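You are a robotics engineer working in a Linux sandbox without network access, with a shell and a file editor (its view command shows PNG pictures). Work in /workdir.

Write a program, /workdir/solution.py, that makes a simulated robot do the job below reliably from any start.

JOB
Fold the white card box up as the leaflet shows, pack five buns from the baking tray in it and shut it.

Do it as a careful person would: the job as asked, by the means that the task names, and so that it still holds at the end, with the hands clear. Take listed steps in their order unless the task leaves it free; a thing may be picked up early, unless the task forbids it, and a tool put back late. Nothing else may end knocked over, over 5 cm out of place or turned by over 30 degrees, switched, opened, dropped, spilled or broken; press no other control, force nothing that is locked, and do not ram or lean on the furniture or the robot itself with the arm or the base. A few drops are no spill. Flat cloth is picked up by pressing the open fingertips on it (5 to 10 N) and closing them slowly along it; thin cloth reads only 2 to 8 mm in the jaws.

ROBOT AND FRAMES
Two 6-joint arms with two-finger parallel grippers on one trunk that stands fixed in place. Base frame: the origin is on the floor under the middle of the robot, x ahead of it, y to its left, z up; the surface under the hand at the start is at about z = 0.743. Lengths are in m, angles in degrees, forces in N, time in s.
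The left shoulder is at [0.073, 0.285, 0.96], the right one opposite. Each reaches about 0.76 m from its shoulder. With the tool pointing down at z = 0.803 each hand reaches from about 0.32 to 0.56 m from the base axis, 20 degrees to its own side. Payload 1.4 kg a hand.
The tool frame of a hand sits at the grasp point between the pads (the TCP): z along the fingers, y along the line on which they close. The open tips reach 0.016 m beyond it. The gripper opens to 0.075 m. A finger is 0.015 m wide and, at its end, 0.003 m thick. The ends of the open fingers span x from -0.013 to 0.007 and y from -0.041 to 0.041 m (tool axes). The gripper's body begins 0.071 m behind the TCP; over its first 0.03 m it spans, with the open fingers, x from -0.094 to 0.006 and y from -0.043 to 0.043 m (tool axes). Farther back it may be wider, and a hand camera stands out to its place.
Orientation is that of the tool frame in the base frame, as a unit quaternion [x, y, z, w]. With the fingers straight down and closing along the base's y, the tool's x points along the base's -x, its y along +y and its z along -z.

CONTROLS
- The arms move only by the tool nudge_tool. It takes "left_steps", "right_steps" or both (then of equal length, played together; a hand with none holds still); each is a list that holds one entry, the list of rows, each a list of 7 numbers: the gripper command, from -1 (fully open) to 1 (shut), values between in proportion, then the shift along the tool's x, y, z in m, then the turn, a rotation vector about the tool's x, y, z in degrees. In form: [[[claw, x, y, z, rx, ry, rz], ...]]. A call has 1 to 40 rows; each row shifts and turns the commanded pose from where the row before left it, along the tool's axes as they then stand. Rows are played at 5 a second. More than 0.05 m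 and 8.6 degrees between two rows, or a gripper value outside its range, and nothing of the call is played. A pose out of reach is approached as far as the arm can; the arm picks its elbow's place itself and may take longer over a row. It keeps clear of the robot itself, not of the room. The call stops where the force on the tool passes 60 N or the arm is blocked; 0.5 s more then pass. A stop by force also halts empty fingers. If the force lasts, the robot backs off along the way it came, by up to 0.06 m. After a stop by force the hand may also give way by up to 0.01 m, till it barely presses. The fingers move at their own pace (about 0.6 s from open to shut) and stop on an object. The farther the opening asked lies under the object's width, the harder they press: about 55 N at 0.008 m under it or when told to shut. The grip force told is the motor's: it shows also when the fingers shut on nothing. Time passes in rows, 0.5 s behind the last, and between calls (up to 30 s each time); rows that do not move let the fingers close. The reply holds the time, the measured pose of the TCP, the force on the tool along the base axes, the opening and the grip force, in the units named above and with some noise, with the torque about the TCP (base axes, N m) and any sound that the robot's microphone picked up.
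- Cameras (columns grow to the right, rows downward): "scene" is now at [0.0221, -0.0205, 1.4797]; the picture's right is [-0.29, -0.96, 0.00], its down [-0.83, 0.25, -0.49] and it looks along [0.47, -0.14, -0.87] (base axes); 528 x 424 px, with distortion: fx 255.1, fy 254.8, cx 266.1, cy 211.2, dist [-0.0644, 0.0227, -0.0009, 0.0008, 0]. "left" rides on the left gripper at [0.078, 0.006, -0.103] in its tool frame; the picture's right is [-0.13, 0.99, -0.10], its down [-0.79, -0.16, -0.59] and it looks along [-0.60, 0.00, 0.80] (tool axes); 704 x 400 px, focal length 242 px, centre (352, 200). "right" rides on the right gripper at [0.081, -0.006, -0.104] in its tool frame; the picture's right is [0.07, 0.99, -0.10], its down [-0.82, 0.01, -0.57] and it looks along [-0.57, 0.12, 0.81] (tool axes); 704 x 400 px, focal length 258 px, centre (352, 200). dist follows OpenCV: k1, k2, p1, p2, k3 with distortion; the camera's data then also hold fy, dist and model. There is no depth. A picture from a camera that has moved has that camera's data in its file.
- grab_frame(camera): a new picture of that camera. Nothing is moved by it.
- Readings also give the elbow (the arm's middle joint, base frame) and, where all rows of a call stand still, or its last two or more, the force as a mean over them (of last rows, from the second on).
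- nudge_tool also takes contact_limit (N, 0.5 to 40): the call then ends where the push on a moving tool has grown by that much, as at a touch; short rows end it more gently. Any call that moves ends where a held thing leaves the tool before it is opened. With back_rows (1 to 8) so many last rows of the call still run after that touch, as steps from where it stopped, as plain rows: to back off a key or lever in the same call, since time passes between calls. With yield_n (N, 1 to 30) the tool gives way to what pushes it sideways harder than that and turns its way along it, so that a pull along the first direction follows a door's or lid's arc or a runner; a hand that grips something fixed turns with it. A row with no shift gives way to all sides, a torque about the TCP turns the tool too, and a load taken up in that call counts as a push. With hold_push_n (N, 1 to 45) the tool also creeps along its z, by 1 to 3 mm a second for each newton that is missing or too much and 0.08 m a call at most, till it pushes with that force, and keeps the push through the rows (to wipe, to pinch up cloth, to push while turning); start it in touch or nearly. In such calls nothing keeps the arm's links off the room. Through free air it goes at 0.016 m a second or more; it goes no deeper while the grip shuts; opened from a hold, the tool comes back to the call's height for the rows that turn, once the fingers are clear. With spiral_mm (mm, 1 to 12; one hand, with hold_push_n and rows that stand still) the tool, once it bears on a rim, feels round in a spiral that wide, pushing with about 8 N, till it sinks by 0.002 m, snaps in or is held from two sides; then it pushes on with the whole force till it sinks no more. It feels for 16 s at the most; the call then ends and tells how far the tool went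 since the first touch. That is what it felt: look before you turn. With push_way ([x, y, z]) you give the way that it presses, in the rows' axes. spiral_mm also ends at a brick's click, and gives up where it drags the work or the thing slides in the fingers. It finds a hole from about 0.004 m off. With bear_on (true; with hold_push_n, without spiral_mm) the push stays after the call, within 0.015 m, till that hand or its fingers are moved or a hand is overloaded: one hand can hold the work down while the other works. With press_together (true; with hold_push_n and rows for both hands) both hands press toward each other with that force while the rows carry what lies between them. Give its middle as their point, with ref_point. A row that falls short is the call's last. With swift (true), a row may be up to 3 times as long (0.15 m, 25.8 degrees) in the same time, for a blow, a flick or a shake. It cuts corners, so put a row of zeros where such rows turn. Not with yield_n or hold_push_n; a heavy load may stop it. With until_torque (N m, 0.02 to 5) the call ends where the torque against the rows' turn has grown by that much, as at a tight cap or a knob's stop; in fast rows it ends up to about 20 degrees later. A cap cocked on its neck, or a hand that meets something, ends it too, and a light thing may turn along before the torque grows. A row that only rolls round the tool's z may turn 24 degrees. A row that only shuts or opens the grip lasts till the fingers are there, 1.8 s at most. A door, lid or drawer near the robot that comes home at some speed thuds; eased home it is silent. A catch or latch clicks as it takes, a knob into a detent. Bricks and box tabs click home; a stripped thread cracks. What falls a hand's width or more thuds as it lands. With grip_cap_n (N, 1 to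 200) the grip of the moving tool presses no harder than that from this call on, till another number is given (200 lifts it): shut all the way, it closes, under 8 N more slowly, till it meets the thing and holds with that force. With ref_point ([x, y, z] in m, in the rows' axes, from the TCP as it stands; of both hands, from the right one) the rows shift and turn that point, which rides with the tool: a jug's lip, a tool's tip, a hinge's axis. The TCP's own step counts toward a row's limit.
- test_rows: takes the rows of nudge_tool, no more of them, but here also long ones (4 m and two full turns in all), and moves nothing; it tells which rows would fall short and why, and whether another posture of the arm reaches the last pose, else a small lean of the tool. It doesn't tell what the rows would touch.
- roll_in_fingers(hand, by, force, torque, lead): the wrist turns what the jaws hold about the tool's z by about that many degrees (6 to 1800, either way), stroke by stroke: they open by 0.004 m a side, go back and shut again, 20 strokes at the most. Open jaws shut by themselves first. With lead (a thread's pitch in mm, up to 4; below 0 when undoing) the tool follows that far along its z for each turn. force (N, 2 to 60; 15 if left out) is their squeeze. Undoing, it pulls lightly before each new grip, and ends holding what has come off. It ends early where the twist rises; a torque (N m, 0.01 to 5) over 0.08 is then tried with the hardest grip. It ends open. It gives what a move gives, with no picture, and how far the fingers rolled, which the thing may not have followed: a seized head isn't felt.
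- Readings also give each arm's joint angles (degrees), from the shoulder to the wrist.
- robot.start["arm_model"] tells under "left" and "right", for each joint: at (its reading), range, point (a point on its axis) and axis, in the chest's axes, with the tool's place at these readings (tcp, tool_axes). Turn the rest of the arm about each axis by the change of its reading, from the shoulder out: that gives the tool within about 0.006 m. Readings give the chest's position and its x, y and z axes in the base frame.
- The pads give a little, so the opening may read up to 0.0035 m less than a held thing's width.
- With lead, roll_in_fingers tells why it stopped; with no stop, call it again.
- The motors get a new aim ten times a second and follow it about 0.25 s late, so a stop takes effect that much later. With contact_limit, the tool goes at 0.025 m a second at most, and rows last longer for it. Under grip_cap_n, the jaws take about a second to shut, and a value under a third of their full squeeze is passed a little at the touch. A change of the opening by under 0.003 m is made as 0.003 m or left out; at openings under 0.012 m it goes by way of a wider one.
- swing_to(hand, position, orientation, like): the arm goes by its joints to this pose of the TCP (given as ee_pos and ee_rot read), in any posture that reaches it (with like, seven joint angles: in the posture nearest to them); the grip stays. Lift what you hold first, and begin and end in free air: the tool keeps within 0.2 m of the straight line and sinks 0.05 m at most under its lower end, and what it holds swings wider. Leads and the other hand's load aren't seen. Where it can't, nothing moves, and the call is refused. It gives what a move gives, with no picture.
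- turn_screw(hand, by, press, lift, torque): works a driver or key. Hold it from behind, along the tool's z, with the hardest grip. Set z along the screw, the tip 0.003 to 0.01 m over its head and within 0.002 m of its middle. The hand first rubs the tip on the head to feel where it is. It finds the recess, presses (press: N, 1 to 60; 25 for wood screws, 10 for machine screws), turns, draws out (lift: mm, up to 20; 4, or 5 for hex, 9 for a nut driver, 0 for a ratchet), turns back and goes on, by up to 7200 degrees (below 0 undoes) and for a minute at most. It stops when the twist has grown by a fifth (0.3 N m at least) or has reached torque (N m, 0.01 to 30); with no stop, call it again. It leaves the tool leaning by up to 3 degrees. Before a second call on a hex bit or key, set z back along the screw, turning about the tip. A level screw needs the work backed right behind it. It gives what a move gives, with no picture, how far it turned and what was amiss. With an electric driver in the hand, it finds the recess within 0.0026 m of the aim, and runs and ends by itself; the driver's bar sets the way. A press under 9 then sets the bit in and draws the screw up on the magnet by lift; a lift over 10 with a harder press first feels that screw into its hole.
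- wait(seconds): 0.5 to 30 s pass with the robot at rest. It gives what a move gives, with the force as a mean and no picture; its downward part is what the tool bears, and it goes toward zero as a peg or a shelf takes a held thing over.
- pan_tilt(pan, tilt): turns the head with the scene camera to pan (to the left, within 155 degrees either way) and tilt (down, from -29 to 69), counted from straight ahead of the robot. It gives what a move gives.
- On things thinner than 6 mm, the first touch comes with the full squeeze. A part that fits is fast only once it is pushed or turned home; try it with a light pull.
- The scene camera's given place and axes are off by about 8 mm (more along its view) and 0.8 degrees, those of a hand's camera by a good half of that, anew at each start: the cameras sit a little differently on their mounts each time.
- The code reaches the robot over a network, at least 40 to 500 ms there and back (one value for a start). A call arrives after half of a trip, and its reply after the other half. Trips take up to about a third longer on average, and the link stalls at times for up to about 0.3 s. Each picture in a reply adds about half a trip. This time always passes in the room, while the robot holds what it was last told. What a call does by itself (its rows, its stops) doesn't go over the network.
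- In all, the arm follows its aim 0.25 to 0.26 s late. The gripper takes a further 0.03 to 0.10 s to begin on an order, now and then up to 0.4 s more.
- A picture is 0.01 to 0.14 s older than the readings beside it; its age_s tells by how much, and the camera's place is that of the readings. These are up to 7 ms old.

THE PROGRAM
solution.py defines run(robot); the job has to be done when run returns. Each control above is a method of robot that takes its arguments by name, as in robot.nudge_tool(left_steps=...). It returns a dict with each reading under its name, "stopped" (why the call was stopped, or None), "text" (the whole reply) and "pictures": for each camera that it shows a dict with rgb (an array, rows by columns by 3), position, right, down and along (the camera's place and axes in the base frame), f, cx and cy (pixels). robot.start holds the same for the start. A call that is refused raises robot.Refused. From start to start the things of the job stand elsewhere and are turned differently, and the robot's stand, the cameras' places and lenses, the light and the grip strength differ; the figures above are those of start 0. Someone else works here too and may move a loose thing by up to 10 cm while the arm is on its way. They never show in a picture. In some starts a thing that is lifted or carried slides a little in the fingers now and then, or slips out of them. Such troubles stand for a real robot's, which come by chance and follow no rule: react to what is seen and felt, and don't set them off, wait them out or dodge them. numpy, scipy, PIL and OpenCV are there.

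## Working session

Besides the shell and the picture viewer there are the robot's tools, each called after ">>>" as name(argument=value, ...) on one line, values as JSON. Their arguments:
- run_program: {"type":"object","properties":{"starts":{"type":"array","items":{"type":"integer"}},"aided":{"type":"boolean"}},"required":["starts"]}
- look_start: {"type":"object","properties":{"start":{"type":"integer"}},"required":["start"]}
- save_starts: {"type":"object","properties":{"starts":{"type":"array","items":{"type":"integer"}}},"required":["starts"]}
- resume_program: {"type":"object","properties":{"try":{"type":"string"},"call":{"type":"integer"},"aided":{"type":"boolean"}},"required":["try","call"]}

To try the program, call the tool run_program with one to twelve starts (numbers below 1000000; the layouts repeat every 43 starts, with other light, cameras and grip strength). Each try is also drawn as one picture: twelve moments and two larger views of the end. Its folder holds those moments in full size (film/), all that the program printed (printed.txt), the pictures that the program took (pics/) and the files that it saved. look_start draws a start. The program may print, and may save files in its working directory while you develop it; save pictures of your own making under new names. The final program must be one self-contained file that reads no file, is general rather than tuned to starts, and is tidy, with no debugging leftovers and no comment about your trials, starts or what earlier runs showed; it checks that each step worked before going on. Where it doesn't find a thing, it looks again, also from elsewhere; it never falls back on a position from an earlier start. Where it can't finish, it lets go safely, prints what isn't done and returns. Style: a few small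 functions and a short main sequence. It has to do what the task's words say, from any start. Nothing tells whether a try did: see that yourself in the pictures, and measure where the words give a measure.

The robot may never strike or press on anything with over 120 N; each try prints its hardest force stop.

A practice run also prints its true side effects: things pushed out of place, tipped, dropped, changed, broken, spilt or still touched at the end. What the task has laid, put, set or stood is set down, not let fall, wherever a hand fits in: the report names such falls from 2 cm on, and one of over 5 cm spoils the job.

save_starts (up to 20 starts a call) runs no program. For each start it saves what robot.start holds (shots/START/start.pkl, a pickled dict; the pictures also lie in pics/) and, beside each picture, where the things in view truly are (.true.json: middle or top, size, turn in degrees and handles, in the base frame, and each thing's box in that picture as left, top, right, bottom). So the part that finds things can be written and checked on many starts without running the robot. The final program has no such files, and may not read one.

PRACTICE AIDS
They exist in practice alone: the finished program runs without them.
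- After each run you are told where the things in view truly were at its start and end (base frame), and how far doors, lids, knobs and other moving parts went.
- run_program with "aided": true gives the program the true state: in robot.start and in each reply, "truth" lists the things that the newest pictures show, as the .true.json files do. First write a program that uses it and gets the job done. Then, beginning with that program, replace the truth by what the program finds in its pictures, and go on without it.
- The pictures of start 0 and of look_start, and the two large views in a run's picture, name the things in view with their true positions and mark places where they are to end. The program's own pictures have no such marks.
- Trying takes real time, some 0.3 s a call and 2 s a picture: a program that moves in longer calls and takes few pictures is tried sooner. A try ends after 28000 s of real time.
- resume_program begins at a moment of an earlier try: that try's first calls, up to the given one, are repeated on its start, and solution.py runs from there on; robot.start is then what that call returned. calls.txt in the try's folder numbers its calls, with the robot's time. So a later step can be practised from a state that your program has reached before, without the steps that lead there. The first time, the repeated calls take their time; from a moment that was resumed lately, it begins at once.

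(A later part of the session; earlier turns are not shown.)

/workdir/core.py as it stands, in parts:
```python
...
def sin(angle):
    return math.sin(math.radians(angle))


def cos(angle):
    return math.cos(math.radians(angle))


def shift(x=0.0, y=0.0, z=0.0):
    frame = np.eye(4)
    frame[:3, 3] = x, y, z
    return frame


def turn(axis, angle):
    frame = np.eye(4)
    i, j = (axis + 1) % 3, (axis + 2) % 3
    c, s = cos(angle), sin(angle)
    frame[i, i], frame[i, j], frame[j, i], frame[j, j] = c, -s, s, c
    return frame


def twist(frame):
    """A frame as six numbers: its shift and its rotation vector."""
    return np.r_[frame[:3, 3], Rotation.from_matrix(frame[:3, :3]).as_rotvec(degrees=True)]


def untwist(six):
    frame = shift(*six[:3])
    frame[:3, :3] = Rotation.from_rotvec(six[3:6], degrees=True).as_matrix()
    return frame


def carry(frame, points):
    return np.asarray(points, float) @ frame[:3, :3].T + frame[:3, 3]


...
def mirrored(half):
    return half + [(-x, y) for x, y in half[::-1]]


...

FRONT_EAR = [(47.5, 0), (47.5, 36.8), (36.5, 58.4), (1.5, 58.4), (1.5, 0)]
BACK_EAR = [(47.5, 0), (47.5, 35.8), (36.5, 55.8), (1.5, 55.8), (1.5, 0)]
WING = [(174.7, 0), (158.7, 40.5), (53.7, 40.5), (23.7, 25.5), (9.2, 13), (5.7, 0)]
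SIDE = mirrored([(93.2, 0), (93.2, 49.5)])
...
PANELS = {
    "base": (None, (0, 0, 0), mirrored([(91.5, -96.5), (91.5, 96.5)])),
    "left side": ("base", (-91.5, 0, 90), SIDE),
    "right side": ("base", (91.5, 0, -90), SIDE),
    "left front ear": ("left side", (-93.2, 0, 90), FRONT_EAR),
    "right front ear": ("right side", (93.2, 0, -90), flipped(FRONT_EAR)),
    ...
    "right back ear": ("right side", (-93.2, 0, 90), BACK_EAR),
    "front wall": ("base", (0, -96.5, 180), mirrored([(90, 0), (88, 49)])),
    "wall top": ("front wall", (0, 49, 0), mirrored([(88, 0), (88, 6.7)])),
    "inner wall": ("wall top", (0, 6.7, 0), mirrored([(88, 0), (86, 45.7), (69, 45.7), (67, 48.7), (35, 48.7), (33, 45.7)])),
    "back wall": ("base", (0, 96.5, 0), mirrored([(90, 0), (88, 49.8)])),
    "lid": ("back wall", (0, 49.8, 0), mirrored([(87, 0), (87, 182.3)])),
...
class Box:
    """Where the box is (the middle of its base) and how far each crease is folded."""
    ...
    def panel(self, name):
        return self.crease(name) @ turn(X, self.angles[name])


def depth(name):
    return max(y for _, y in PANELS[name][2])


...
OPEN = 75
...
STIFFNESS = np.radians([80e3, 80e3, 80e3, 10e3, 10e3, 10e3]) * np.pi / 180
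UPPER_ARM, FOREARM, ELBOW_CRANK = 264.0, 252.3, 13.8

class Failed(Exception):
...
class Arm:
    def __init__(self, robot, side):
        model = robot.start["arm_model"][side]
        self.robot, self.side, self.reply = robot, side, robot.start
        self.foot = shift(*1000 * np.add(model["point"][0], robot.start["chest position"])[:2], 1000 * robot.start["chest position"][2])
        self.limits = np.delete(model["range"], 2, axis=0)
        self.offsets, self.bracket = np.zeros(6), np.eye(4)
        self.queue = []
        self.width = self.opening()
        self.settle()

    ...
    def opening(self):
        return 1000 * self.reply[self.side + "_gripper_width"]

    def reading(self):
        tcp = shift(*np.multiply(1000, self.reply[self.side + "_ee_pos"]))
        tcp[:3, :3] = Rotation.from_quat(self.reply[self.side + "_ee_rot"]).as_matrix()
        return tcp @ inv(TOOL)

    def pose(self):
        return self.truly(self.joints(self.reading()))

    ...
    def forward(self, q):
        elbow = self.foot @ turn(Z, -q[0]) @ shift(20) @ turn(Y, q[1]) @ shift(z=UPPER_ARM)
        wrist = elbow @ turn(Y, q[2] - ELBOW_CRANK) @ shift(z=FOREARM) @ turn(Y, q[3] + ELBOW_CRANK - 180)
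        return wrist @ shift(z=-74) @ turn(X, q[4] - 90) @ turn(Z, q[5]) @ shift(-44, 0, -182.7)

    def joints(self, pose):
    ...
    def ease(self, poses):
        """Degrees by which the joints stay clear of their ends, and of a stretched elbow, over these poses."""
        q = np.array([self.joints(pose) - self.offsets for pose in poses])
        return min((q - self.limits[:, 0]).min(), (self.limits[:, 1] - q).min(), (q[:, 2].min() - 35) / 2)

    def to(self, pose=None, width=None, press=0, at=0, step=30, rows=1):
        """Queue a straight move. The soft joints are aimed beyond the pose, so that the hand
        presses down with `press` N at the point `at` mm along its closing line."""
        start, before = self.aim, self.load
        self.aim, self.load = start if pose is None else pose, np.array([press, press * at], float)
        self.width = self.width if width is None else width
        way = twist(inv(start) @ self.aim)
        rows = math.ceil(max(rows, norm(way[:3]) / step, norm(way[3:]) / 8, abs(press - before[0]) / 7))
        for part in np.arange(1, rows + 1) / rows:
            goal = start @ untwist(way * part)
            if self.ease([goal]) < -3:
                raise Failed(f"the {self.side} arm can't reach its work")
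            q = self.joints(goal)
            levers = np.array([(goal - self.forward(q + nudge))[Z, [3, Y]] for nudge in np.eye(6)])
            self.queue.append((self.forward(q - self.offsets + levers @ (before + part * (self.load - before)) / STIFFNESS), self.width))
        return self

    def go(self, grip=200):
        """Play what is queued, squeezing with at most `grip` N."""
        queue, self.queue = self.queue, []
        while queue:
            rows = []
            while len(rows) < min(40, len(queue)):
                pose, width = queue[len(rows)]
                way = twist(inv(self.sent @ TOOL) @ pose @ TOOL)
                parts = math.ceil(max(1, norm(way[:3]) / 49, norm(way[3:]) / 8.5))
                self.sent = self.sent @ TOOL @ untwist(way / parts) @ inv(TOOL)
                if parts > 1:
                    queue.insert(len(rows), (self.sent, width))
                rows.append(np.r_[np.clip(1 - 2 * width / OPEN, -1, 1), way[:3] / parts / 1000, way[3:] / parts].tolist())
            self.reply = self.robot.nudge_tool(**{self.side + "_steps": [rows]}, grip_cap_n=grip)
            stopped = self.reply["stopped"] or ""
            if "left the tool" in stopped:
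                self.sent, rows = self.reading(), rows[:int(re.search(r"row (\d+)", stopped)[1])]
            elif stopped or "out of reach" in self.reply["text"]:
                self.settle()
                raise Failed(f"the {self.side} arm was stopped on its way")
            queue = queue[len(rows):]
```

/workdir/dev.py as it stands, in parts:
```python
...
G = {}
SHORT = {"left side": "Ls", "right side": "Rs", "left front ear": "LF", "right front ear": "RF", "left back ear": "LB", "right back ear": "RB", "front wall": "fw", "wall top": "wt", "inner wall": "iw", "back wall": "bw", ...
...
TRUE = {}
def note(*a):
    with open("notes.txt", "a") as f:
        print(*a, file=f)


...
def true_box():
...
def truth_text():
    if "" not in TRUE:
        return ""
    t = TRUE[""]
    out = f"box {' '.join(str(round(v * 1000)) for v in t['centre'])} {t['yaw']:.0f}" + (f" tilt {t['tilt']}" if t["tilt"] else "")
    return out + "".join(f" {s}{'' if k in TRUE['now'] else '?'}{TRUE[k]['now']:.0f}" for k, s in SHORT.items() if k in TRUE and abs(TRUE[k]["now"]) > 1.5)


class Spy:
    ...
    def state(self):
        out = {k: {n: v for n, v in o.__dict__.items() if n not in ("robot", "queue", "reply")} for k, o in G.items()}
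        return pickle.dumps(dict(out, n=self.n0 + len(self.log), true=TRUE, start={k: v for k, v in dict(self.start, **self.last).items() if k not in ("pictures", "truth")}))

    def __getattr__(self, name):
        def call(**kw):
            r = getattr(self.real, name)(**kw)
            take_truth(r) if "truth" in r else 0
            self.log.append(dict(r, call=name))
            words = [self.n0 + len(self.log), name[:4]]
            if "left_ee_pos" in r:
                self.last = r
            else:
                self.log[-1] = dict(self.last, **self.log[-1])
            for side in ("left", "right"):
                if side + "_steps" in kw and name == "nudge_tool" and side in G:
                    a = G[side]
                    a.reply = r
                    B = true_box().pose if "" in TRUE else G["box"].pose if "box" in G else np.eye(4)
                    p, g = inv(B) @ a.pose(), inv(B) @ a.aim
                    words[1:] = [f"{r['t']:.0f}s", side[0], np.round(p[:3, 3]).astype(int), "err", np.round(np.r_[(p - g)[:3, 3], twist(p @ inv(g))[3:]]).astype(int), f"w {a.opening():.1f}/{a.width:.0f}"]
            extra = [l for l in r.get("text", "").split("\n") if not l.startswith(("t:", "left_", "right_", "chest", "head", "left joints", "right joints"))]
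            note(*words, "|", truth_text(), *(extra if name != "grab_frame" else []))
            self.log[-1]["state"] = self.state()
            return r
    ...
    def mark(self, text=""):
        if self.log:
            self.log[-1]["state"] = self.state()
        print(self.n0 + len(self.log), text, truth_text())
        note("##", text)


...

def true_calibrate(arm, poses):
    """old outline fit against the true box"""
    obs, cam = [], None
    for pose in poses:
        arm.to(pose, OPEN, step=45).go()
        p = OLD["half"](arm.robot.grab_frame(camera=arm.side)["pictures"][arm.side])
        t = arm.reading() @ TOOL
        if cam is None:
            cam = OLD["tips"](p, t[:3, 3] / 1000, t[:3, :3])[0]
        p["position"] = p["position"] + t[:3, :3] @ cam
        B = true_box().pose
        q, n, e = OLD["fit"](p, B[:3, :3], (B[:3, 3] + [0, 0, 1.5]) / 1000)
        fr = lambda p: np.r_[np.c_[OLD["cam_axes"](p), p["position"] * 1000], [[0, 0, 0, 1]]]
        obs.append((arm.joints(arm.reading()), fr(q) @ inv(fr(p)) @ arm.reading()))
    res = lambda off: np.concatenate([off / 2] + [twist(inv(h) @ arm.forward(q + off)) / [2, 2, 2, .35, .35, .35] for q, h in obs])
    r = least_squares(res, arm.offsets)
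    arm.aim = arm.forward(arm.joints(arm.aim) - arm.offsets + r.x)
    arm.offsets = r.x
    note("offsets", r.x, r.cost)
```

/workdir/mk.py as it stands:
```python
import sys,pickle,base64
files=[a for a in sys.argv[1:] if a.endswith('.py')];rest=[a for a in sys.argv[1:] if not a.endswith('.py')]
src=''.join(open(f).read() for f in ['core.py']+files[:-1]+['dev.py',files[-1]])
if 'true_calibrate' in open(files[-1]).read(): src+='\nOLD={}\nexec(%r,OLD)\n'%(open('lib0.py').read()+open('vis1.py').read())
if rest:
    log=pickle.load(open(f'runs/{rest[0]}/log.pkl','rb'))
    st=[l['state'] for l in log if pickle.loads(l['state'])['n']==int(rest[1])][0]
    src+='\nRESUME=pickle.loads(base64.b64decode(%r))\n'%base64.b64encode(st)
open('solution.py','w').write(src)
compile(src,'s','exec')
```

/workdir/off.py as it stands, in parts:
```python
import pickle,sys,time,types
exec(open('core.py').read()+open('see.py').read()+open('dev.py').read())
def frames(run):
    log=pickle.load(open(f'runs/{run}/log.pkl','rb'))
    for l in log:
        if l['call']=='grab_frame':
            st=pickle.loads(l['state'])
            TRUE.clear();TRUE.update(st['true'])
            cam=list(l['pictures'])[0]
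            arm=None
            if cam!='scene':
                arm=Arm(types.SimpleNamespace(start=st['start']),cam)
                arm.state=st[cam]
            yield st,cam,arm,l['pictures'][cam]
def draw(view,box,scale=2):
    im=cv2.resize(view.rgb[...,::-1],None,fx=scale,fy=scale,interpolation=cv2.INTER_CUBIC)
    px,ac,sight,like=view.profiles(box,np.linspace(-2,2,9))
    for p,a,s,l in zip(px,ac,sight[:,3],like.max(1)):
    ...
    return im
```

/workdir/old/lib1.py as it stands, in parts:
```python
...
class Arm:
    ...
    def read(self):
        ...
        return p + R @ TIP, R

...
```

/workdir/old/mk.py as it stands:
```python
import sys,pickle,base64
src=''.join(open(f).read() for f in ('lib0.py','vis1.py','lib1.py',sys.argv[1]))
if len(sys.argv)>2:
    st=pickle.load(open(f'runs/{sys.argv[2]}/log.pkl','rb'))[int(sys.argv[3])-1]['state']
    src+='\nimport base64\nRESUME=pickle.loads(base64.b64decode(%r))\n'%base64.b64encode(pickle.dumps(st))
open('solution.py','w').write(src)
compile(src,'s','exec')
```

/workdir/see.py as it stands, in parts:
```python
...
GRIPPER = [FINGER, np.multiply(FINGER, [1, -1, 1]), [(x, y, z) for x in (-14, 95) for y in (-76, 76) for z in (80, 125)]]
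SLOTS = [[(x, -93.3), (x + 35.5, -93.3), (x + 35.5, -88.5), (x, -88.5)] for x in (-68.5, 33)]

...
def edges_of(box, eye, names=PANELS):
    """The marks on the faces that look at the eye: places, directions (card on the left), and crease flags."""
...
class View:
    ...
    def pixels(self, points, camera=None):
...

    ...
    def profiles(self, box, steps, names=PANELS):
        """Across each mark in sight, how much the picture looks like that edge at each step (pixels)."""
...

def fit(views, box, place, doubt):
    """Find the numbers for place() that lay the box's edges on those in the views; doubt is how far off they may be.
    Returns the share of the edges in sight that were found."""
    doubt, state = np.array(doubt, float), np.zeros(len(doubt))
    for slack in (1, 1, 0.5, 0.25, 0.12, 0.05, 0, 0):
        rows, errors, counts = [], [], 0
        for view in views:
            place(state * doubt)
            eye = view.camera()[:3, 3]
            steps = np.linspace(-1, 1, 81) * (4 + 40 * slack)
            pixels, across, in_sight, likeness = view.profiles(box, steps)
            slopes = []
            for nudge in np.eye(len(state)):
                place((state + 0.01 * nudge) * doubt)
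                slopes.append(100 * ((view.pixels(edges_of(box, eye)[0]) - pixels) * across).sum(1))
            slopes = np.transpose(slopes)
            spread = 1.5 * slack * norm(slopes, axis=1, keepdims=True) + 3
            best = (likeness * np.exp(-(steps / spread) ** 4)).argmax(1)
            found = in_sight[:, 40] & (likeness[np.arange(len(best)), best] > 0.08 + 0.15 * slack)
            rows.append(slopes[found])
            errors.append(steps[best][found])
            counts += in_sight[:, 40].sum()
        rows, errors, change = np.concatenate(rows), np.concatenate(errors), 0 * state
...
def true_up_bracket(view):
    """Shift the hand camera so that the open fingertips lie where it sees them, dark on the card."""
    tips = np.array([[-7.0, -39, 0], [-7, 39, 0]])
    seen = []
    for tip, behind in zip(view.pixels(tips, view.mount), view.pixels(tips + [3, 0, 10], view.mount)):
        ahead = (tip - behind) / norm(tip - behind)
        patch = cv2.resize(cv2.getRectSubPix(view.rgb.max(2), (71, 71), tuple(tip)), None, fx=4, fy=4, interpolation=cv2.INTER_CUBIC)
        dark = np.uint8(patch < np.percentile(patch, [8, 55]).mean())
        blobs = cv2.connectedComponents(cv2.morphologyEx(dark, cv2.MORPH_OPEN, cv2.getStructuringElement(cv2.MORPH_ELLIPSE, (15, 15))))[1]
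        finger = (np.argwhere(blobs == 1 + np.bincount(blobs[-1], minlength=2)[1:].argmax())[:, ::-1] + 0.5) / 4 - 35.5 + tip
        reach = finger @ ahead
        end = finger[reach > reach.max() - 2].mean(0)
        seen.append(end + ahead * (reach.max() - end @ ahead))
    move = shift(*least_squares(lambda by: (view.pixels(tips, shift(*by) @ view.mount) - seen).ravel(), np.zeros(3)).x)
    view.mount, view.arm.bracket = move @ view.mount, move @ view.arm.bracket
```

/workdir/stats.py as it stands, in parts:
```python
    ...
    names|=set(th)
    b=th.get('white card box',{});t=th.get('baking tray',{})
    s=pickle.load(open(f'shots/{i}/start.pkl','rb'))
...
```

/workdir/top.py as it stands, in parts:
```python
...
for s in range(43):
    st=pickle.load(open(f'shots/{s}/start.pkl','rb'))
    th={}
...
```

View /workdir/v/a.png

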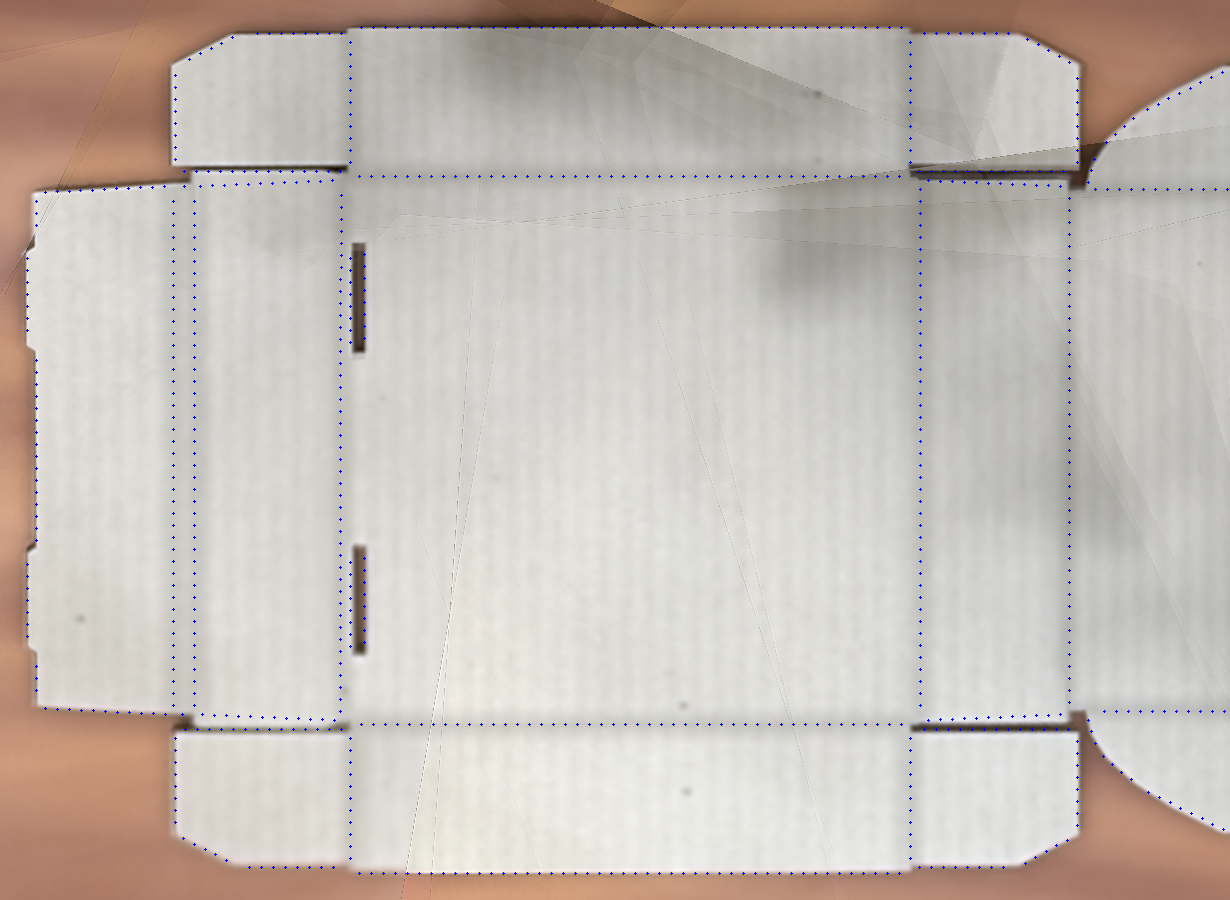

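```bash
cd /workdir && cat > t5.py <<'E'
exec(open('off.py').read())
np.set_printoptions(precision=2)
def grav(q):
    def U(q):
        e=arm.foot@turn(Z,-q[0])@shift(20)@turn(Y,q[1])@shift(z=UPPER_ARM);w=e@turn(Y,q[2]-ELBOW_CRANK)@shift(z=FOREARM)
        return (1.2*e[2,3]+1.0*w[2,3]+1.0*(arm.forward(q)@shift(35,0,140))[2,3])*9.8e-3
    return np.array([(U(q)-U(q+n*.1))/np.radians(.1) for n in np.eye(6)])
for s in (7,3,1,8,23):
  for side in('left','right'):
    E=[];prev=None
    for st,cam,arm,p in frames(f'021_start{s}'):
        if cam!=side: continue
        sent=arm.state['sent'];qc=arm.joints(sent);top=true_box().pose[2,3]+130
        before=arm.joints(shift(z=top-sent[2,3])@sent) if top-sent[2,3]>15 else (prev if prev is not None and top<sent[2,3] else qc)
        prev=arm.joints(shift(z=max(0,top-sent[2,3]))@sent)
        E.append([arm.joints(arm.reading())-qc,qc-before,grav(qc)])
    E=np.array(E);o=[]
    for j in range(6):
        k=abs(E[:,1,j])>1.2;A=np.c_[np.sign(E[k,1,j]),E[k,2,j]] if j in(1,2,3,4) else np.c_[np.sign(E[k,1,j]),np.zeros(k.sum())]
        c=np.linalg.lstsq(A,E[k,0,j],rcond=None)[0];o.append([*c,(A@c-E[k,0,j]).std(),np.sqrt((E[:,0,j]**2).mean())])
    o=np.array(o);print(s,side[0],'fr',o[:,0],'g',o[1:5,1],'res',o[:,2],'raw',o[:,3])
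print(E[:,2].mean(0))
E
python3 t5.py 2>&1 | grep -v -i -e warn -e 'ret' -e arrmean
```

```text
7 l fr [-0.11 -0.26  2.07 -0.07 -0.4  -0.14] g [-0.02 -0.49  0.18 -1.99] res [0.08 0.24 0.21 0.24 0.   0.16] raw [0.13 0.43 0.24 0.26 0.2  0.16]
7 r fr [ 0.03 -0.27 -1.5  -0.08 -0.01 -0.1 ] g [-0.    0.3  -0.06  0.  ] res [0.   0.1  0.22 0.19 0.   0.  ] raw [0.13 0.36 0.27 0.24 0.25 0.24]
3 l fr [ 0.03 -0.22 -0.8  -0.16 -0.33 -0.29] g [-0.01  0.18  0.28  0.07] res [0.06 0.22 0.29 0.33 0.   0.  ] raw [0.19 0.36 0.29 0.37 0.23 0.32]
3 r fr [ 0.   -1.33 -3.45 -0.12  0.    0.  ] g [ 0.09  0.74 -0.56  0.  ] res [ nan 0.27 0.4  0.31  nan  nan] raw [0.19 0.42 0.38 0.33 0.28 0.31]
1 l fr [-0.17 -0.27  2.91 -0.01 -0.11 -0.1 ] g [-0.   -0.69 -0.22  0.02] res [0.05 0.33 0.43 0.38 0.   0.  ] raw [0.18 0.42 0.46 0.37 0.21 0.25]
1 r fr [-0.14 -0.22 -1.13 -0.23 -0.26 -0.23] g [0.01 0.15 0.27 0.01] res [0.   0.13 0.26 0.08 0.   0.  ] raw [0.13 0.28 0.44 0.29 0.22 0.18]
8 l fr [-0.14 -0.11 -0.08 -0.02 -0.15 -0.33] g [-0.01 -0.    0.54  0.41] res [0.14 0.21 0.38 0.3  0.13 0.19] raw [0.19 0.29 0.4  0.37 0.21 0.33]
8 r fr [ 0.03 -0.4   0.55  0.11  0.01 -0.41] g [-0.   -0.11  0.75  0.  ] res [0.   0.02 0.12 0.11 0.   0.  ] raw [0.22 0.44 0.33 0.3  0.21 0.31]
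23 l fr [-0.22  0.15 -0.5   0.44 -0.02 -0.28] g [-0.04  0.16  2.05  0.44] res [0.15 0.34 0.75 0.78 0.12 0.5 ] raw [0.29 0.49 0.83 0.95 0.28 0.71]
23 r fr [-0.23 -0.13 -0.3   0.05 -0.19 -0.28] g [-0.    0.02  0.75  0.01] res [0.   0.13 0.15 0.19 0.   0.  ] raw [0.16 0.19 0.25 0.26 0.18 0.23]
[ 0.    7.99  4.65  0.23  0.06 -0.02]
```

```bash
cd /workdir && cat top.py | head -30; cat > t6.py <<'E'
exec(open('off.py').read())
import json
ims=[];ed=[]
S=0.3
xs,ys=np.meshgrid(np.arange(760,160,-1/S),np.arange(800,-300,-1/S),indexing='ij')
for s in range(43):
    st=pickle.load(open(f'shots/{s}/start.pkl','rb'));T={}
    for c in('scene','left','right'):
        d=json.load(open(f'shots/{s}/pics/000_{c}.true.json'));T.update({t['name']:t for t in (d if isinstance(d,list) else d['things'])})
    t=T['baking tray'];c=carry(shift(*np.multiply(t['centre'],1000))@turn(Z,t['yaw']),[[a*t['size'][0]*500,b*t['size'][1]*500,0] for a in np.linspace(-1,1,21) for b in np.linspace(-1,1,21)])
    k=(c[:,0]>270)&(c[:,0]<560);ed.append(int(c[k,1].max()))
    v=View(st['pictures']['scene']);P=np.c_[xs.ravel(),ys.ravel(),xs.ravel()*0+t['foot_top_z'][0]*1000]
    im=cv2.remap(v.rgb,np.float32(v.pixels(P)).reshape(*xs.shape,2),None,1)[...,::-1].copy()
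    for x in(280,565): cv2.line(im,(0,int((760-x)*S)),(999,int((760-x)*S)),(0,255,0))
    cv2.putText(im,str(s),(2,14),0,.5,(255,255,0),2);ims.append(im)
print(sorted(zip(ed,range(43))))
ims=[ims[i] for i in np.argsort(ed)[::-1][:24]]
cv2.imwrite('v/a.png',np.vstack([np.hstack(ims[i:i+4]) for i in range(0,24,4)]))
R=Arm(types.SimpleNamespace(start=st),'right')
for y in (60,100,140,180):
    print(y,[[int(R.ease([shift(x,y,750)@turn(X,t)@turn(Y,-l)])) for l in(0,15,30)] for x in(360,400) for t in(0,10)])
E
python3 t6.py
```

```text
from lib0 import *
from vis0 import OUT
import json,glob
ims=[]
for s in range(43):
    st=pickle.load(open(f'shots/{s}/start.pkl','rb'))
    th={}
    for f in glob.glob(f'shots/{s}/pics/*.true.json'):
        d=json.load(open(f))
        for t in (d if isinstance(d,list) else d['things']): th[t['name']]=t
    b=th['white card box'];z=b['centre'][2]
    res=0.005
    xs=np.arange(0.9,0.05,-res);ys=np.arange(0.8,-0.55,-res)
    P=np.stack([*np.meshgrid(xs,ys,indexing='ij'),np.full((len(xs),len(ys)),z)],-1)
    p=st['pictures']['scene']
    uv=project(p,P).reshape(len(xs),len(ys),2).astype(np.float32)
    im=cv2.remap(p['rgb'][...,::-1].copy(),uv[...,0],uv[...,1],1)
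    px=lambda q:np.c_[(0.8-q[:,1])/res,(0.9-q[:,0])/res].astype(np.int32)
    o=np.c_[OUT,0*OUT[:,0]]/1000@turn(Z,b['yaw']).T+b['centre']
    cv2.polylines(im,[px(o)],1,(255,0,0))
    cv2.polylines(im,[px(np.array([[.3,.8],[.3,-.55]]))],0,(0,255,0))
    cv2.putText(im,str(s),(2,14),0,.5,(0,255,255),2)
    ims.append(im)
ims+=[im*0]*2
cv2.imwrite('v/a.png',np.vstack([np.hstack(ims[i:i+5]) for i in range(0,45,5)]))Traceback (most recent call last):
  File "/workdir/t6.py", line 10, in <module>
    t=T['baking tray'];c=carry(shift(*np.multiply(t['centre'],1000))@turn(Z,t['yaw']),[[a*t['size'][0]*500,b*t['size'][1]*500,0] for a in np.linspace(-1,1,21) for b in np.linspace(-1,1,21)])
      ~^^^^^^^^^^^^^^^
KeyError: 'baking tray'
```

View /workdir/v/a.png

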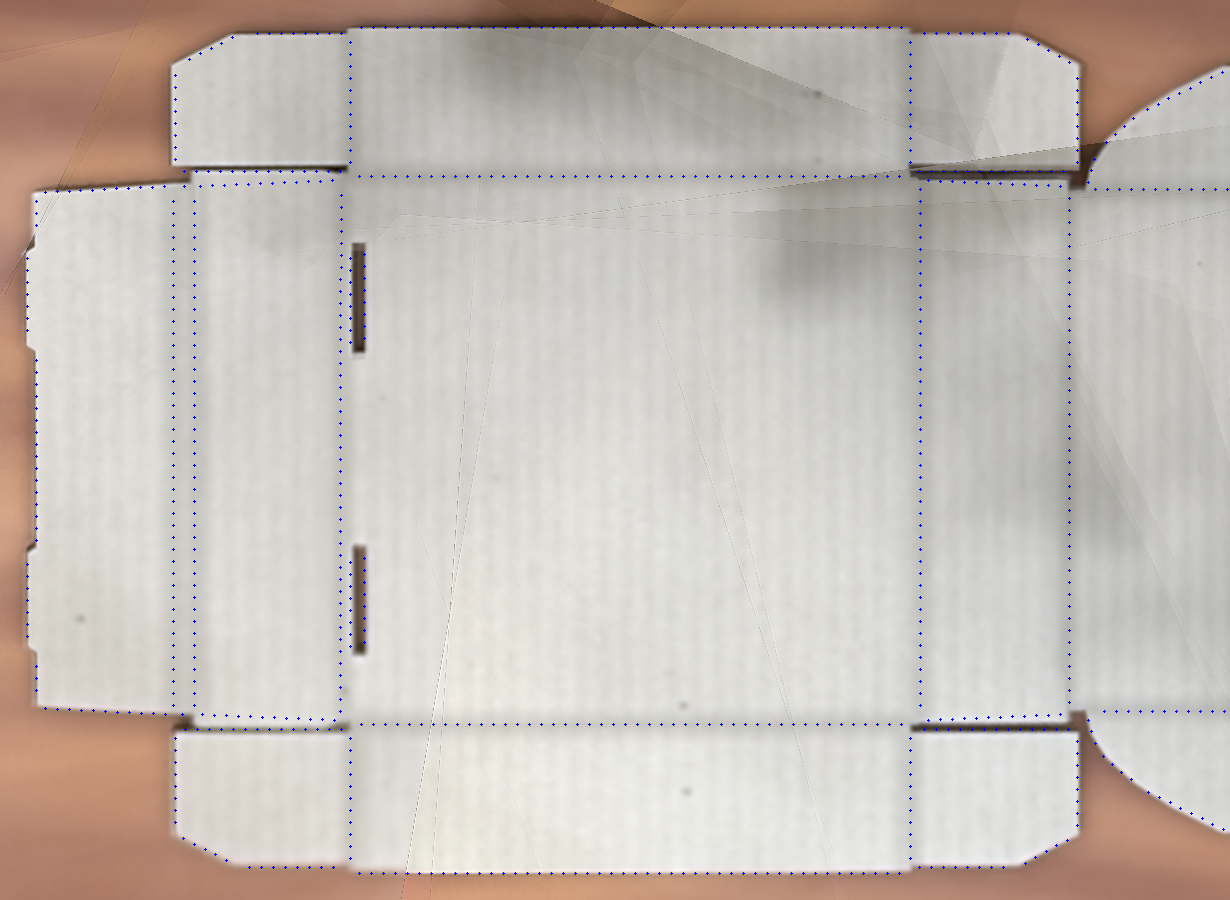

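```bash
cd /workdir && sed -i "s/    t=T\['baking tray'\];/    t=T.get('baking tray',dict(centre=[.4,-.5,.74],yaw=0,size=[.1,.1],foot_top_z=[.74]));/" t6.py && python3 t6.py
```

```text
[(-450, 11), (-450, 17), (-450, 18), (-450, 25), (-450, 26), (-450, 28), (-450, 30), (-450, 36), (-450, 39), (-225, 27), (-210, 12), (-177, 0), (-165, 9), (-140, 23), (-139, 6), (-137, 4), (-124, 40), (-120, 32), (-108, 35), (-97, 41), (-79, 29), (-73, 5), (-73, 13), (-69, 14), (-66, 8), (-65, 24), (-43, 15), (-40, 3), (-36, 34), (-34, 1), (-32, 21), (-21, 33), (-20, 38), (-18, 19), (-17, 31), (-17, 37), (-9, 42), (-2, 16), (-1, 7), (15, 22), (40, 10), (56, 20), (61, 2)]
60 [[10, 21, 29], [19, 28, 35], [0, 16, 25], [11, 23, 31]]
100 [[-1, 14, 22], [12, 22, 29], [-10, 7, 18], [1, 17, 25]]
140 [[-10, 3, 14], [0, 15, 23], [-10, -10, 9], [-10, 8, 19]]
180 [[-10, -10, 2], [-10, 5, 15], [-10, -10, -10], [-10, -10, 10]]
```

View /workdir/v/a.png

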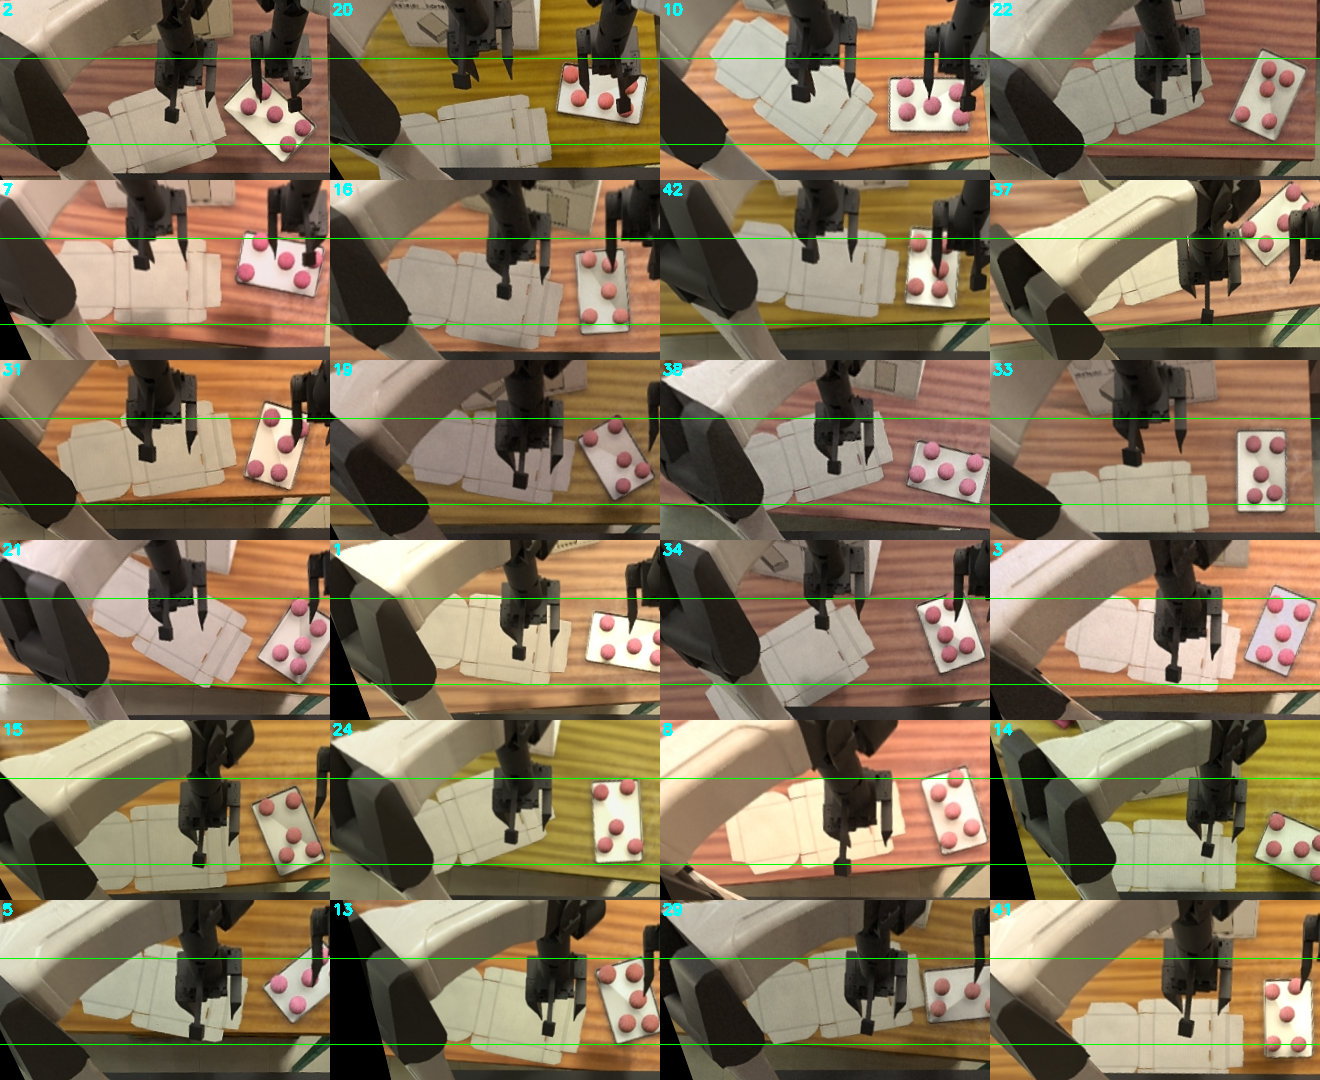

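```bash
cd /workdir && python3 - <<'E'
s=open('core.py').read()
s=s.replace("[(47.5, 0), (47.5, 36.8), (36.5, 58.4), (1.5, 58.4), (1.5, 0)]","[(47.3, 0), (47.3, 38.5), (36.5, 59.2), (2.5, 59.2), (2.5, 0)]")
s=s.replace("[(47.5, 0), (47.5, 35.8), (36.5, 55.8), (1.5, 55.8), (1.5, 0)]","[(47.3, 0), (47.3, 36.5), (36.5, 56.2), (2.5, 56.2), (2.5, 0)]")
s=s.replace("[(174.7, 0), (158.7, 40.5), (53.7, 40.5), (23.7, 25.5), (9.2, 13), (5.7, 0)]","[(175.3, 0), (159.3, 40.7), (51, 40.7), (23.3, 26.5), (9, 13), (5.4, 0)]")
s=s.replace("mirrored([(90, 0), (88, 49)])","mirrored([(93, 0), (93, 49)])").replace("mirrored([(90, 0), (88, 49.8)])","mirrored([(91, 0), (91, 49.8)])")
a=s.index('    def to(self');b=s.index('    def go(self')
s=s[:a]+'''    def handiest(self, poses, ways):
        """The first of these turns of the hand in which it takes all the poses with ease."""
        return max(ways, key=lambda way: min(8, self.ease([pose @ way for pose in poses])))

    def to(self, pose=None, width=None, press=0, at=0, step=30, rows=1):
        """Queue a straight move. The soft joints are aimed beyond the pose, so that they overcome their
        friction and the hand presses down with `press` N at the point `at` mm along its closing line."""
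        start, before = self.aim, self.load
        self.aim, self.load = start if pose is None else pose, np.array([press, press * at], float)
        self.width = self.width if width is None else width
        way = twist(inv(start) @ self.aim)
        rows = math.ceil(max(rows, norm(way[:3]) / step, norm(way[3:]) / 8, abs(press - before[0]) / 7))
        q = self.joints(start)
        for part in np.arange(1, rows + 1) / rows:
            goal = start @ untwist(way * part)
            if self.ease([goal]) < -3:
                raise Failed(f"the {self.side} arm can't reach its work")
            self.lag, q = np.clip(self.lag + self.joints(goal) - q, -FRICTION, FRICTION), self.joints(goal)
            levers = np.array([(goal - self.forward(q + nudge))[Z, [3, Y]] for nudge in np.eye(6)])
            beyond = self.lag + levers @ (before + part * (self.load - before)) / STIFFNESS
            self.queue.append((self.forward(q - self.offsets + beyond), self.width))
        return self

    def travel(self, pose, level, width=OPEN):
        """Queue a move to a pose by way of the height `level`."""
        if self.aim[Z, 3] < level:
            self.to(shift(z=level - self.aim[Z, 3]) @ self.aim)
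        here, there = self.joints(self.aim), self.joints(shift(z=max(0, level - pose[Z, 3])) @ pose)
        for q in np.linspace(here, there, 2 + int(max(norm(there - here) / 8, norm((pose - self.aim)[:2, 3]) / 45)))[1:]:
            self.to(self.forward(q), width, step=48)
        return self.to(pose)

'''+s[b:]
s=s.replace("self.offsets, self.bracket = np.zeros(6), np.eye(4)","self.offsets, self.usual, self.lag, self.bracket = np.zeros(6), np.zeros(6), np.zeros(6), np.eye(4)")
s=s.replace("UPPER_ARM, FOREARM,","FRICTION = np.array([0.13, 0.25, 0.25, 0.2, 0.2, 0.2])  # degrees by which each joint trails its aim\nUPPER_ARM, FOREARM,",1)
s=s.replace('''        return self.crease(name) @ turn(X, self.angles[name])
''','''        return self.crease(name) @ turn(X, self.angles[name])

    def level(self, height):
        return self.pose[Z, 3] + height
''')
s=s.replace('''def depth(name):''','''def carried_by(name):
    return [name] + [other for child in PANELS if PANELS[child][0] == name for other in carried_by(child)]


def depth(name):''')
open('core.py','w').write(s)
s=open('see.py').read()
s=s.replace("[(x, -93.3), (x + 35.5, -93.3), (x + 35.5, -88.5), (x, -88.5)]","[(x, -92.4), (x + 35.5, -92.4), (x + 35.5, -88.3), (x, -88.3)]").replace("[[-7.0, -39, 0], [-7, 39, 0]]","[[-5.2, -39, 0], [-5.2, 39, 0]]")
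s=s.replace("def fit(views, box, place, doubt):","def fit(views, box, place, doubt, names=PANELS):").replace("view.profiles(box, steps)","view.profiles(box, steps, names)").replace("edges_of(box, eye)[0]","edges_of(box, eye, names)[0]")
s+='''

def glance(arm):
    return View(arm.robot.grab_frame(camera=arm.side)["pictures"][arm.side], arm)


def match(views, box, moved, slack, loose=(), names=PANELS):
    """Fit the box's pose (x, y, z, turn), the arm's joint offsets and the angles of the loose creases."""
    arm, pose, angles = views[0].arm, box.pose, dict(box.angles)

    def place(numbers):
        box.pose = pose @ shift(*numbers[:3]) @ turn(Z, numbers[3])
        box.angles.update({name: angles[name] + more for name, more in zip(loose, numbers[10:])})
        if arm:
            arm.offsets = arm.usual + numbers[4:10]

    share = fit(views, box, place, [*moved, *slack] + [4] * len(loose), names)
    if arm:
        arm.aim = arm.pose()
    return share


def support(view, box, name, angle):
    box.angles[name] = angle
    _, _, in_sight, likeness = view.profiles(box, np.linspace(-3, 3, 13), carried_by(name))
    return (np.minimum(likeness.max(1), 0.2) - 0.06)[in_sight[:, 6]].sum()


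def read_box(view, box, loose=(), moved=6):
    steady = [name for name in PANELS if not any(name in carried_by(other) for other in loose)]
    match([view], box, (moved, moved, 0, moved / 4), PLAY, names=steady)
    for name in loose:
        box.angles[name] = max(range(-3, 125, 3), key=lambda angle: support(view, box, name, angle))
    return match([view], box, (2, 2, 0, 0.5), PLAY, loose)


def look(arm, box, loose=(), moved=6):
    """Bring the box's pose and the angles of the loose creases up to date from a hand's picture."""
    return read_box(glance(arm), box, loose, moved)


def from_above(view, z, pitch=4):
    """The picture laid onto a level, and the place of each of its pixels."""
    places = np.stack(np.meshgrid(np.arange(0, 900, pitch), np.arange(-640, 880, pitch), [z], indexing="ij"), -1)[:, :, 0]
    pixels = np.float32(view.pixels(places.reshape(-1, 3))).reshape(*places.shape[:2], 2)
    return cv2.remap(view.rgb, pixels, None, cv2.INTER_LINEAR), places


def find_blank(view):
    image, places = from_above(view, TABLE)
    white = np.minimum(np.float32(image.min(2)) / (image.max(2) + np.float32(40)), 0.62)
    guesses = []
    for heading in range(-60, 61, 3):
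        blank, shape = Box(turn(Z, heading)), np.zeros((201, 201), np.float32)
        for name, (_, _, outline) in PANELS.items():
            cv2.fillPoly(shape, [np.int32(carry(blank.panel(name), np.pad(outline, ((0, 0), (0, 1))))[:, 1::-1] / 4 + 100.5)], 1)
        rim = cv2.dilate(shape, np.ones((9, 9))) - shape
        scores = cv2.filter2D(white, -1, shape / shape.sum() - rim / rim.sum())
        guesses.append((scores.max(), heading, *places[np.unravel_index(scores.argmax(), scores.shape)]))
    _, heading, *place = max(guesses)
    box = Box(shift(*place) @ turn(Z, heading))
    return box, match([view], box, (6, 6, 4, 2), np.zeros(6))


def calibrate(arm, box, spots, rise):
    """Learn the arm's joint offsets, and the box's pose by that arm, from several views."""
    views = []
    for spot in spots:
        arm.travel(spot, box.level(110)).to(rows=2).go()
        views.append(glance(arm))
        if len(views) == 1:
            true_up_bracket(views[0])
    start, tries = box.pose, []
    for pitch, roll in [(0, 0), (4, 0), (-4, 0), (0, 4), (0, -4)]:
        box.pose, arm.usual = start, np.array([0, 0, 0, pitch, roll, 0.0])
        tries.append((match(views, box, (8, 8, rise, 1), (0.7, 0.5, 0.7, 3, 3, 3)), box.pose, arm.offsets))
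    share, box.pose, arm.usual = max(tries, key=lambda found: found[0])
    arm.offsets = arm.usual
    arm.aim = arm.pose()
    return share
'''
s=s.replace("SLOTS =","TABLE = 742\nPLAY = (0.15, 0.2, 0.25, 0.4, 0.5, 0.3)  # degrees by which the joints' offsets change from pose to pose\nSLOTS =")
open('see.py','w').write(s)
s=open('dev.py').read()
s=s[:s.index('def true_calibrate')]+'''def watched(f):
    def g(arm, box, *a, **k):
        r = f(arm, box, *a, **k)
        if "" in TRUE:
            t = true_box()
            e = twist(inv(t.pose) @ box.pose)
            note("   ", f.__name__, f"{r:.2f}", "pose err", e[[0, 1, 2, 5]], *[f"{SHORT[n]} {box.angles[n]:.0f}/{t.angles[n]:.0f}" for n in SHORT if abs(box.angles[n] - t.angles[n]) > 2.5], "off", arm.offsets - (arm.usual if f.__name__ == "look" else 0))
        else:
            note("   ", f.__name__, f"{r:.2f}", twist(box.pose)[[0, 1, 2, 5]], *[f"{SHORT[n]}{box.angles[n]:.0f}" for n in SHORT if abs(box.angles[n]) > 2.5])
        arm.robot.log[-1]["state"] = arm.robot.state()
        return r
    return g


look, calibrate = watched(look), watched(calibrate)
'''
s=s.replace('''B = true_box().pose if "" in TRUE else G["box"].pose if "box" in G else np.eye(4)''','B = G["box"].pose')
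s=s.replace('''            note(*words, "|", truth_text(), *(extra if name != "grab_frame" else []))''','''            if name != "grab_frame":
                note(*words, "|", truth_text(), *extra)''')
open('dev.py','w').write(s)
s=open('mk.py').read()
s=s.replace("['core.py']","['core.py','see.py']")
open('mk.py','w').write(s)
E
cat > fold.py <<'E'


# ---------------------------------------------------------------- folding

def park(arm):
    side = np.sign(arm.foot[Y, 3])
    arm.travel(shift(250, 500 * side, 960) @ turn(Z, 40 * side), 930).go()


def leans(*angles, rolls=(0, 180)):
    """Turns of the hand about its closing line, either way round, that keep the camera high."""
    ways = [turn(Y, angle) @ turn(Z, roll) for angle in angles for roll in rolls]
    return [way for way in ways if way[Z, X] < sin(26)]


def stance(spot, tilt, width):
    """The hand with one tip planted on a spot, tilted about that tip."""
    return spot @ turn(X, tilt) @ shift(0, width / 2)


def lever(arm, box, name, along, way, goal, reach, start, most=32):
    """One stroke: plant a tip inside the crease, catch the panel's edge with the other finger and tilt."""
    inside = min(69 - reach * cos(start), reach - 5)
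    spot = box.crease(name) @ shift(along, -inside, 1.5)
    shut = 2 + inside * sin(goal) / sin(goal - most)

    def move(tilt, width, claw, rows=1):
        press = min(24, 3500 / (30 + 240 * abs(sin(tilt))))
        arm.to(stance(spot, tilt, width) @ way, claw, press, -way[Y, Y] * width * (0.375 if tilt < 0 else 0.5), rows=rows)

    low, grip, claw = (-3, 10, 40) if start < 8 else (0, 7, 40 if start < 30 else shut)
    arm.to(stance(spot, low, OPEN) @ shift(z=8) @ way).to(stance(spot, low, OPEN) @ way, step=4)
    move(low, OPEN, OPEN)
    move(low, 69, claw, rows=2)
    arm.go(grip)
    for tilt in np.linspace(0, most, 6):
        slant = math.degrees(math.asin(min(1, sin(start) + 0.9 * inside * sin(tilt) / reach)))
        width = max(shut, inside * cos(tilt) + reach * cos(slant))
        move(tilt, width, claw)
    if claw == shut:
        move(most, width, claw, rows=3)
        arm.go(grip)
        width = arm.opening()
        if width < inside * cos(most) + reach / 3:
            width = shut
            move(most, width, claw, rows=3)
            move(most, width, claw, rows=20)
            arm.go(grip)
    else:
        arm.go(grip)
    for part in (0.25, 0.5, 0.75, 1):
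        opened = width + (OPEN - width) * min(1, 1.5 * part)
        move(most * (1 - 0.8 * part), opened, opened)
    arm.to().to(shift(z=15) @ arm.aim).to().go()
    return width == shut


def crease(arm, box, name, along, goal, enough):
    """Lever a panel up to `goal` degrees, stroke by stroke, till it springs back no further than `enough`."""
    spot = box.crease(name) @ shift(along, -25, 1.5)
    way = arm.handiest([stance(spot, -3, OPEN), stance(spot, 0, OPEN) @ shift(z=80), stance(spot, 32, OPEN), stance(spot, 32, 20)], leans(0, 10, -10, 20, -20))
    arm.travel(stance(spot, 0, OPEN) @ shift(z=50) @ way, box.level(80))
    for _ in range(8):
        lever(arm, box, name, along, way, goal, depth(name), box.angles[name])
        look(arm, box, [name])
        if box.angles[name] > enough:
            return
    raise Failed(f"the {name} would not fold")


def slide(arm, box, goal):
    """Take the box by a raised side and slide it to the goal."""
    holds = [inv(box.pose) @ box.panel(name) @ shift(along, 32) @ turn(X, -90) @ turn(X, (90 - box.angles[name]) / 2) @ way
             for way in leans(0, 15, -15) for along in (0, 45, -45) for name in ("left side", "right side") if box.angles[name] > 55]
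    hold = arm.handiest([box.pose, goal, shift(z=50) @ box.pose, shift(z=50) @ goal], holds)
    arm.travel(box.pose @ hold, box.level(80), 30).to(width=0, rows=4).go(30)
    start, way = box.pose, twist(inv(box.pose) @ goal)
    for part in np.linspace(0, 1, 5):
        arm.to(start @ untwist(way * part) @ shift(z=1) @ hold, step=15)
    arm.to().to(width=30, rows=3).to(arm.aim @ shift(z=45)).to(width=OPEN, rows=2).go(30)
    box.pose = goal
    look(arm, box)


def pin(arm, box, spots):
    """Hold the box down with shut fingers, at the first of these spots that comes easily."""
    spot = box.pose @ arm.handiest([box.pose, shift(z=70) @ box.pose], spots)
    arm.travel(shift(z=12) @ spot, box.level(70), 0).to(spot, step=4).to(press=12).go(30)


def fold_ear(arm, box, name, peak=150):
    up = np.sign(PANELS[name][2][1][0] + PANELS[name][2][2][0])
    spots = [carry(box.crease(name) @ turn(X, angle), [up * 36, 36, -8]) for angle in np.linspace(box.angles[name] - 20, peak, 12)]
    heading = twist(box.pose)[5]
    poses = [shift(*spot) @ turn(Z, heading - 90) for spot in spots]
    way = turn(Y, -22) @ shift(-3)
    arm.travel(poses[0] @ way, box.level(75), 0)
    for pose in poses:
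        arm.to(pose @ way)
    arm.to(rows=22).go(30)
    arm.to(poses[-3] @ way).to(shift(z=30) @ arm.aim).go(30)
E
cat > e13.py <<'E'


def main(robot, L, R):
    park(L), park(R)
    robot.pan_tilt(pan=12, tilt=58)
    box, share = find_blank(View(robot.grab_frame(camera="scene")["pictures"]["scene"]))
    G["box"] = box
    note("blank", share, twist(inv(true_box().pose) @ box.pose))
    calibrate(L, box, [box.pose @ shift(0, 70, 90) @ turn(Z, -90), box.pose @ shift(-70, 120, 130) @ turn(Y, 15), box.pose @ shift(40, 20, 120) @ turn(Y, -20) @ turn(Z, 70)], 8)
    crease(L, box, "left side", 30, 142, 74)
    slide(L, box, shift(410, 230, box.level(0)))
    crease(L, box, "right side", -30, 142, 74)
    robot.mark("sides")
    L.travel(box.pose @ shift(0, 150, 130) @ turn(Z, -90), 0).go()
    calibrate(R, box, [box.pose @ shift(0, -170, 80) @ turn(Z, 80) @ turn(Y, -15), box.pose @ shift(-110, -120, 130) @ turn(X, 15) @ turn(Z, 20)], 0)
    for x, names in ((60, ("left front ear", "left back ear")), (-60, ("right back ear", "right front ear"))):
        pin(R, box, [shift(x, -180, 1.5) @ turn(Z, 75) @ turn(Y, -22) @ shift(5)])
        for name in names:
            look(L, box)
            fold_ear(L, box, name)
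            L.to(width=OPEN, rows=3).go()
            look(L, box, [name])
            robot.mark(name)
E
python3 mk.py fold.py e13.py
```

```text
(no output)
```

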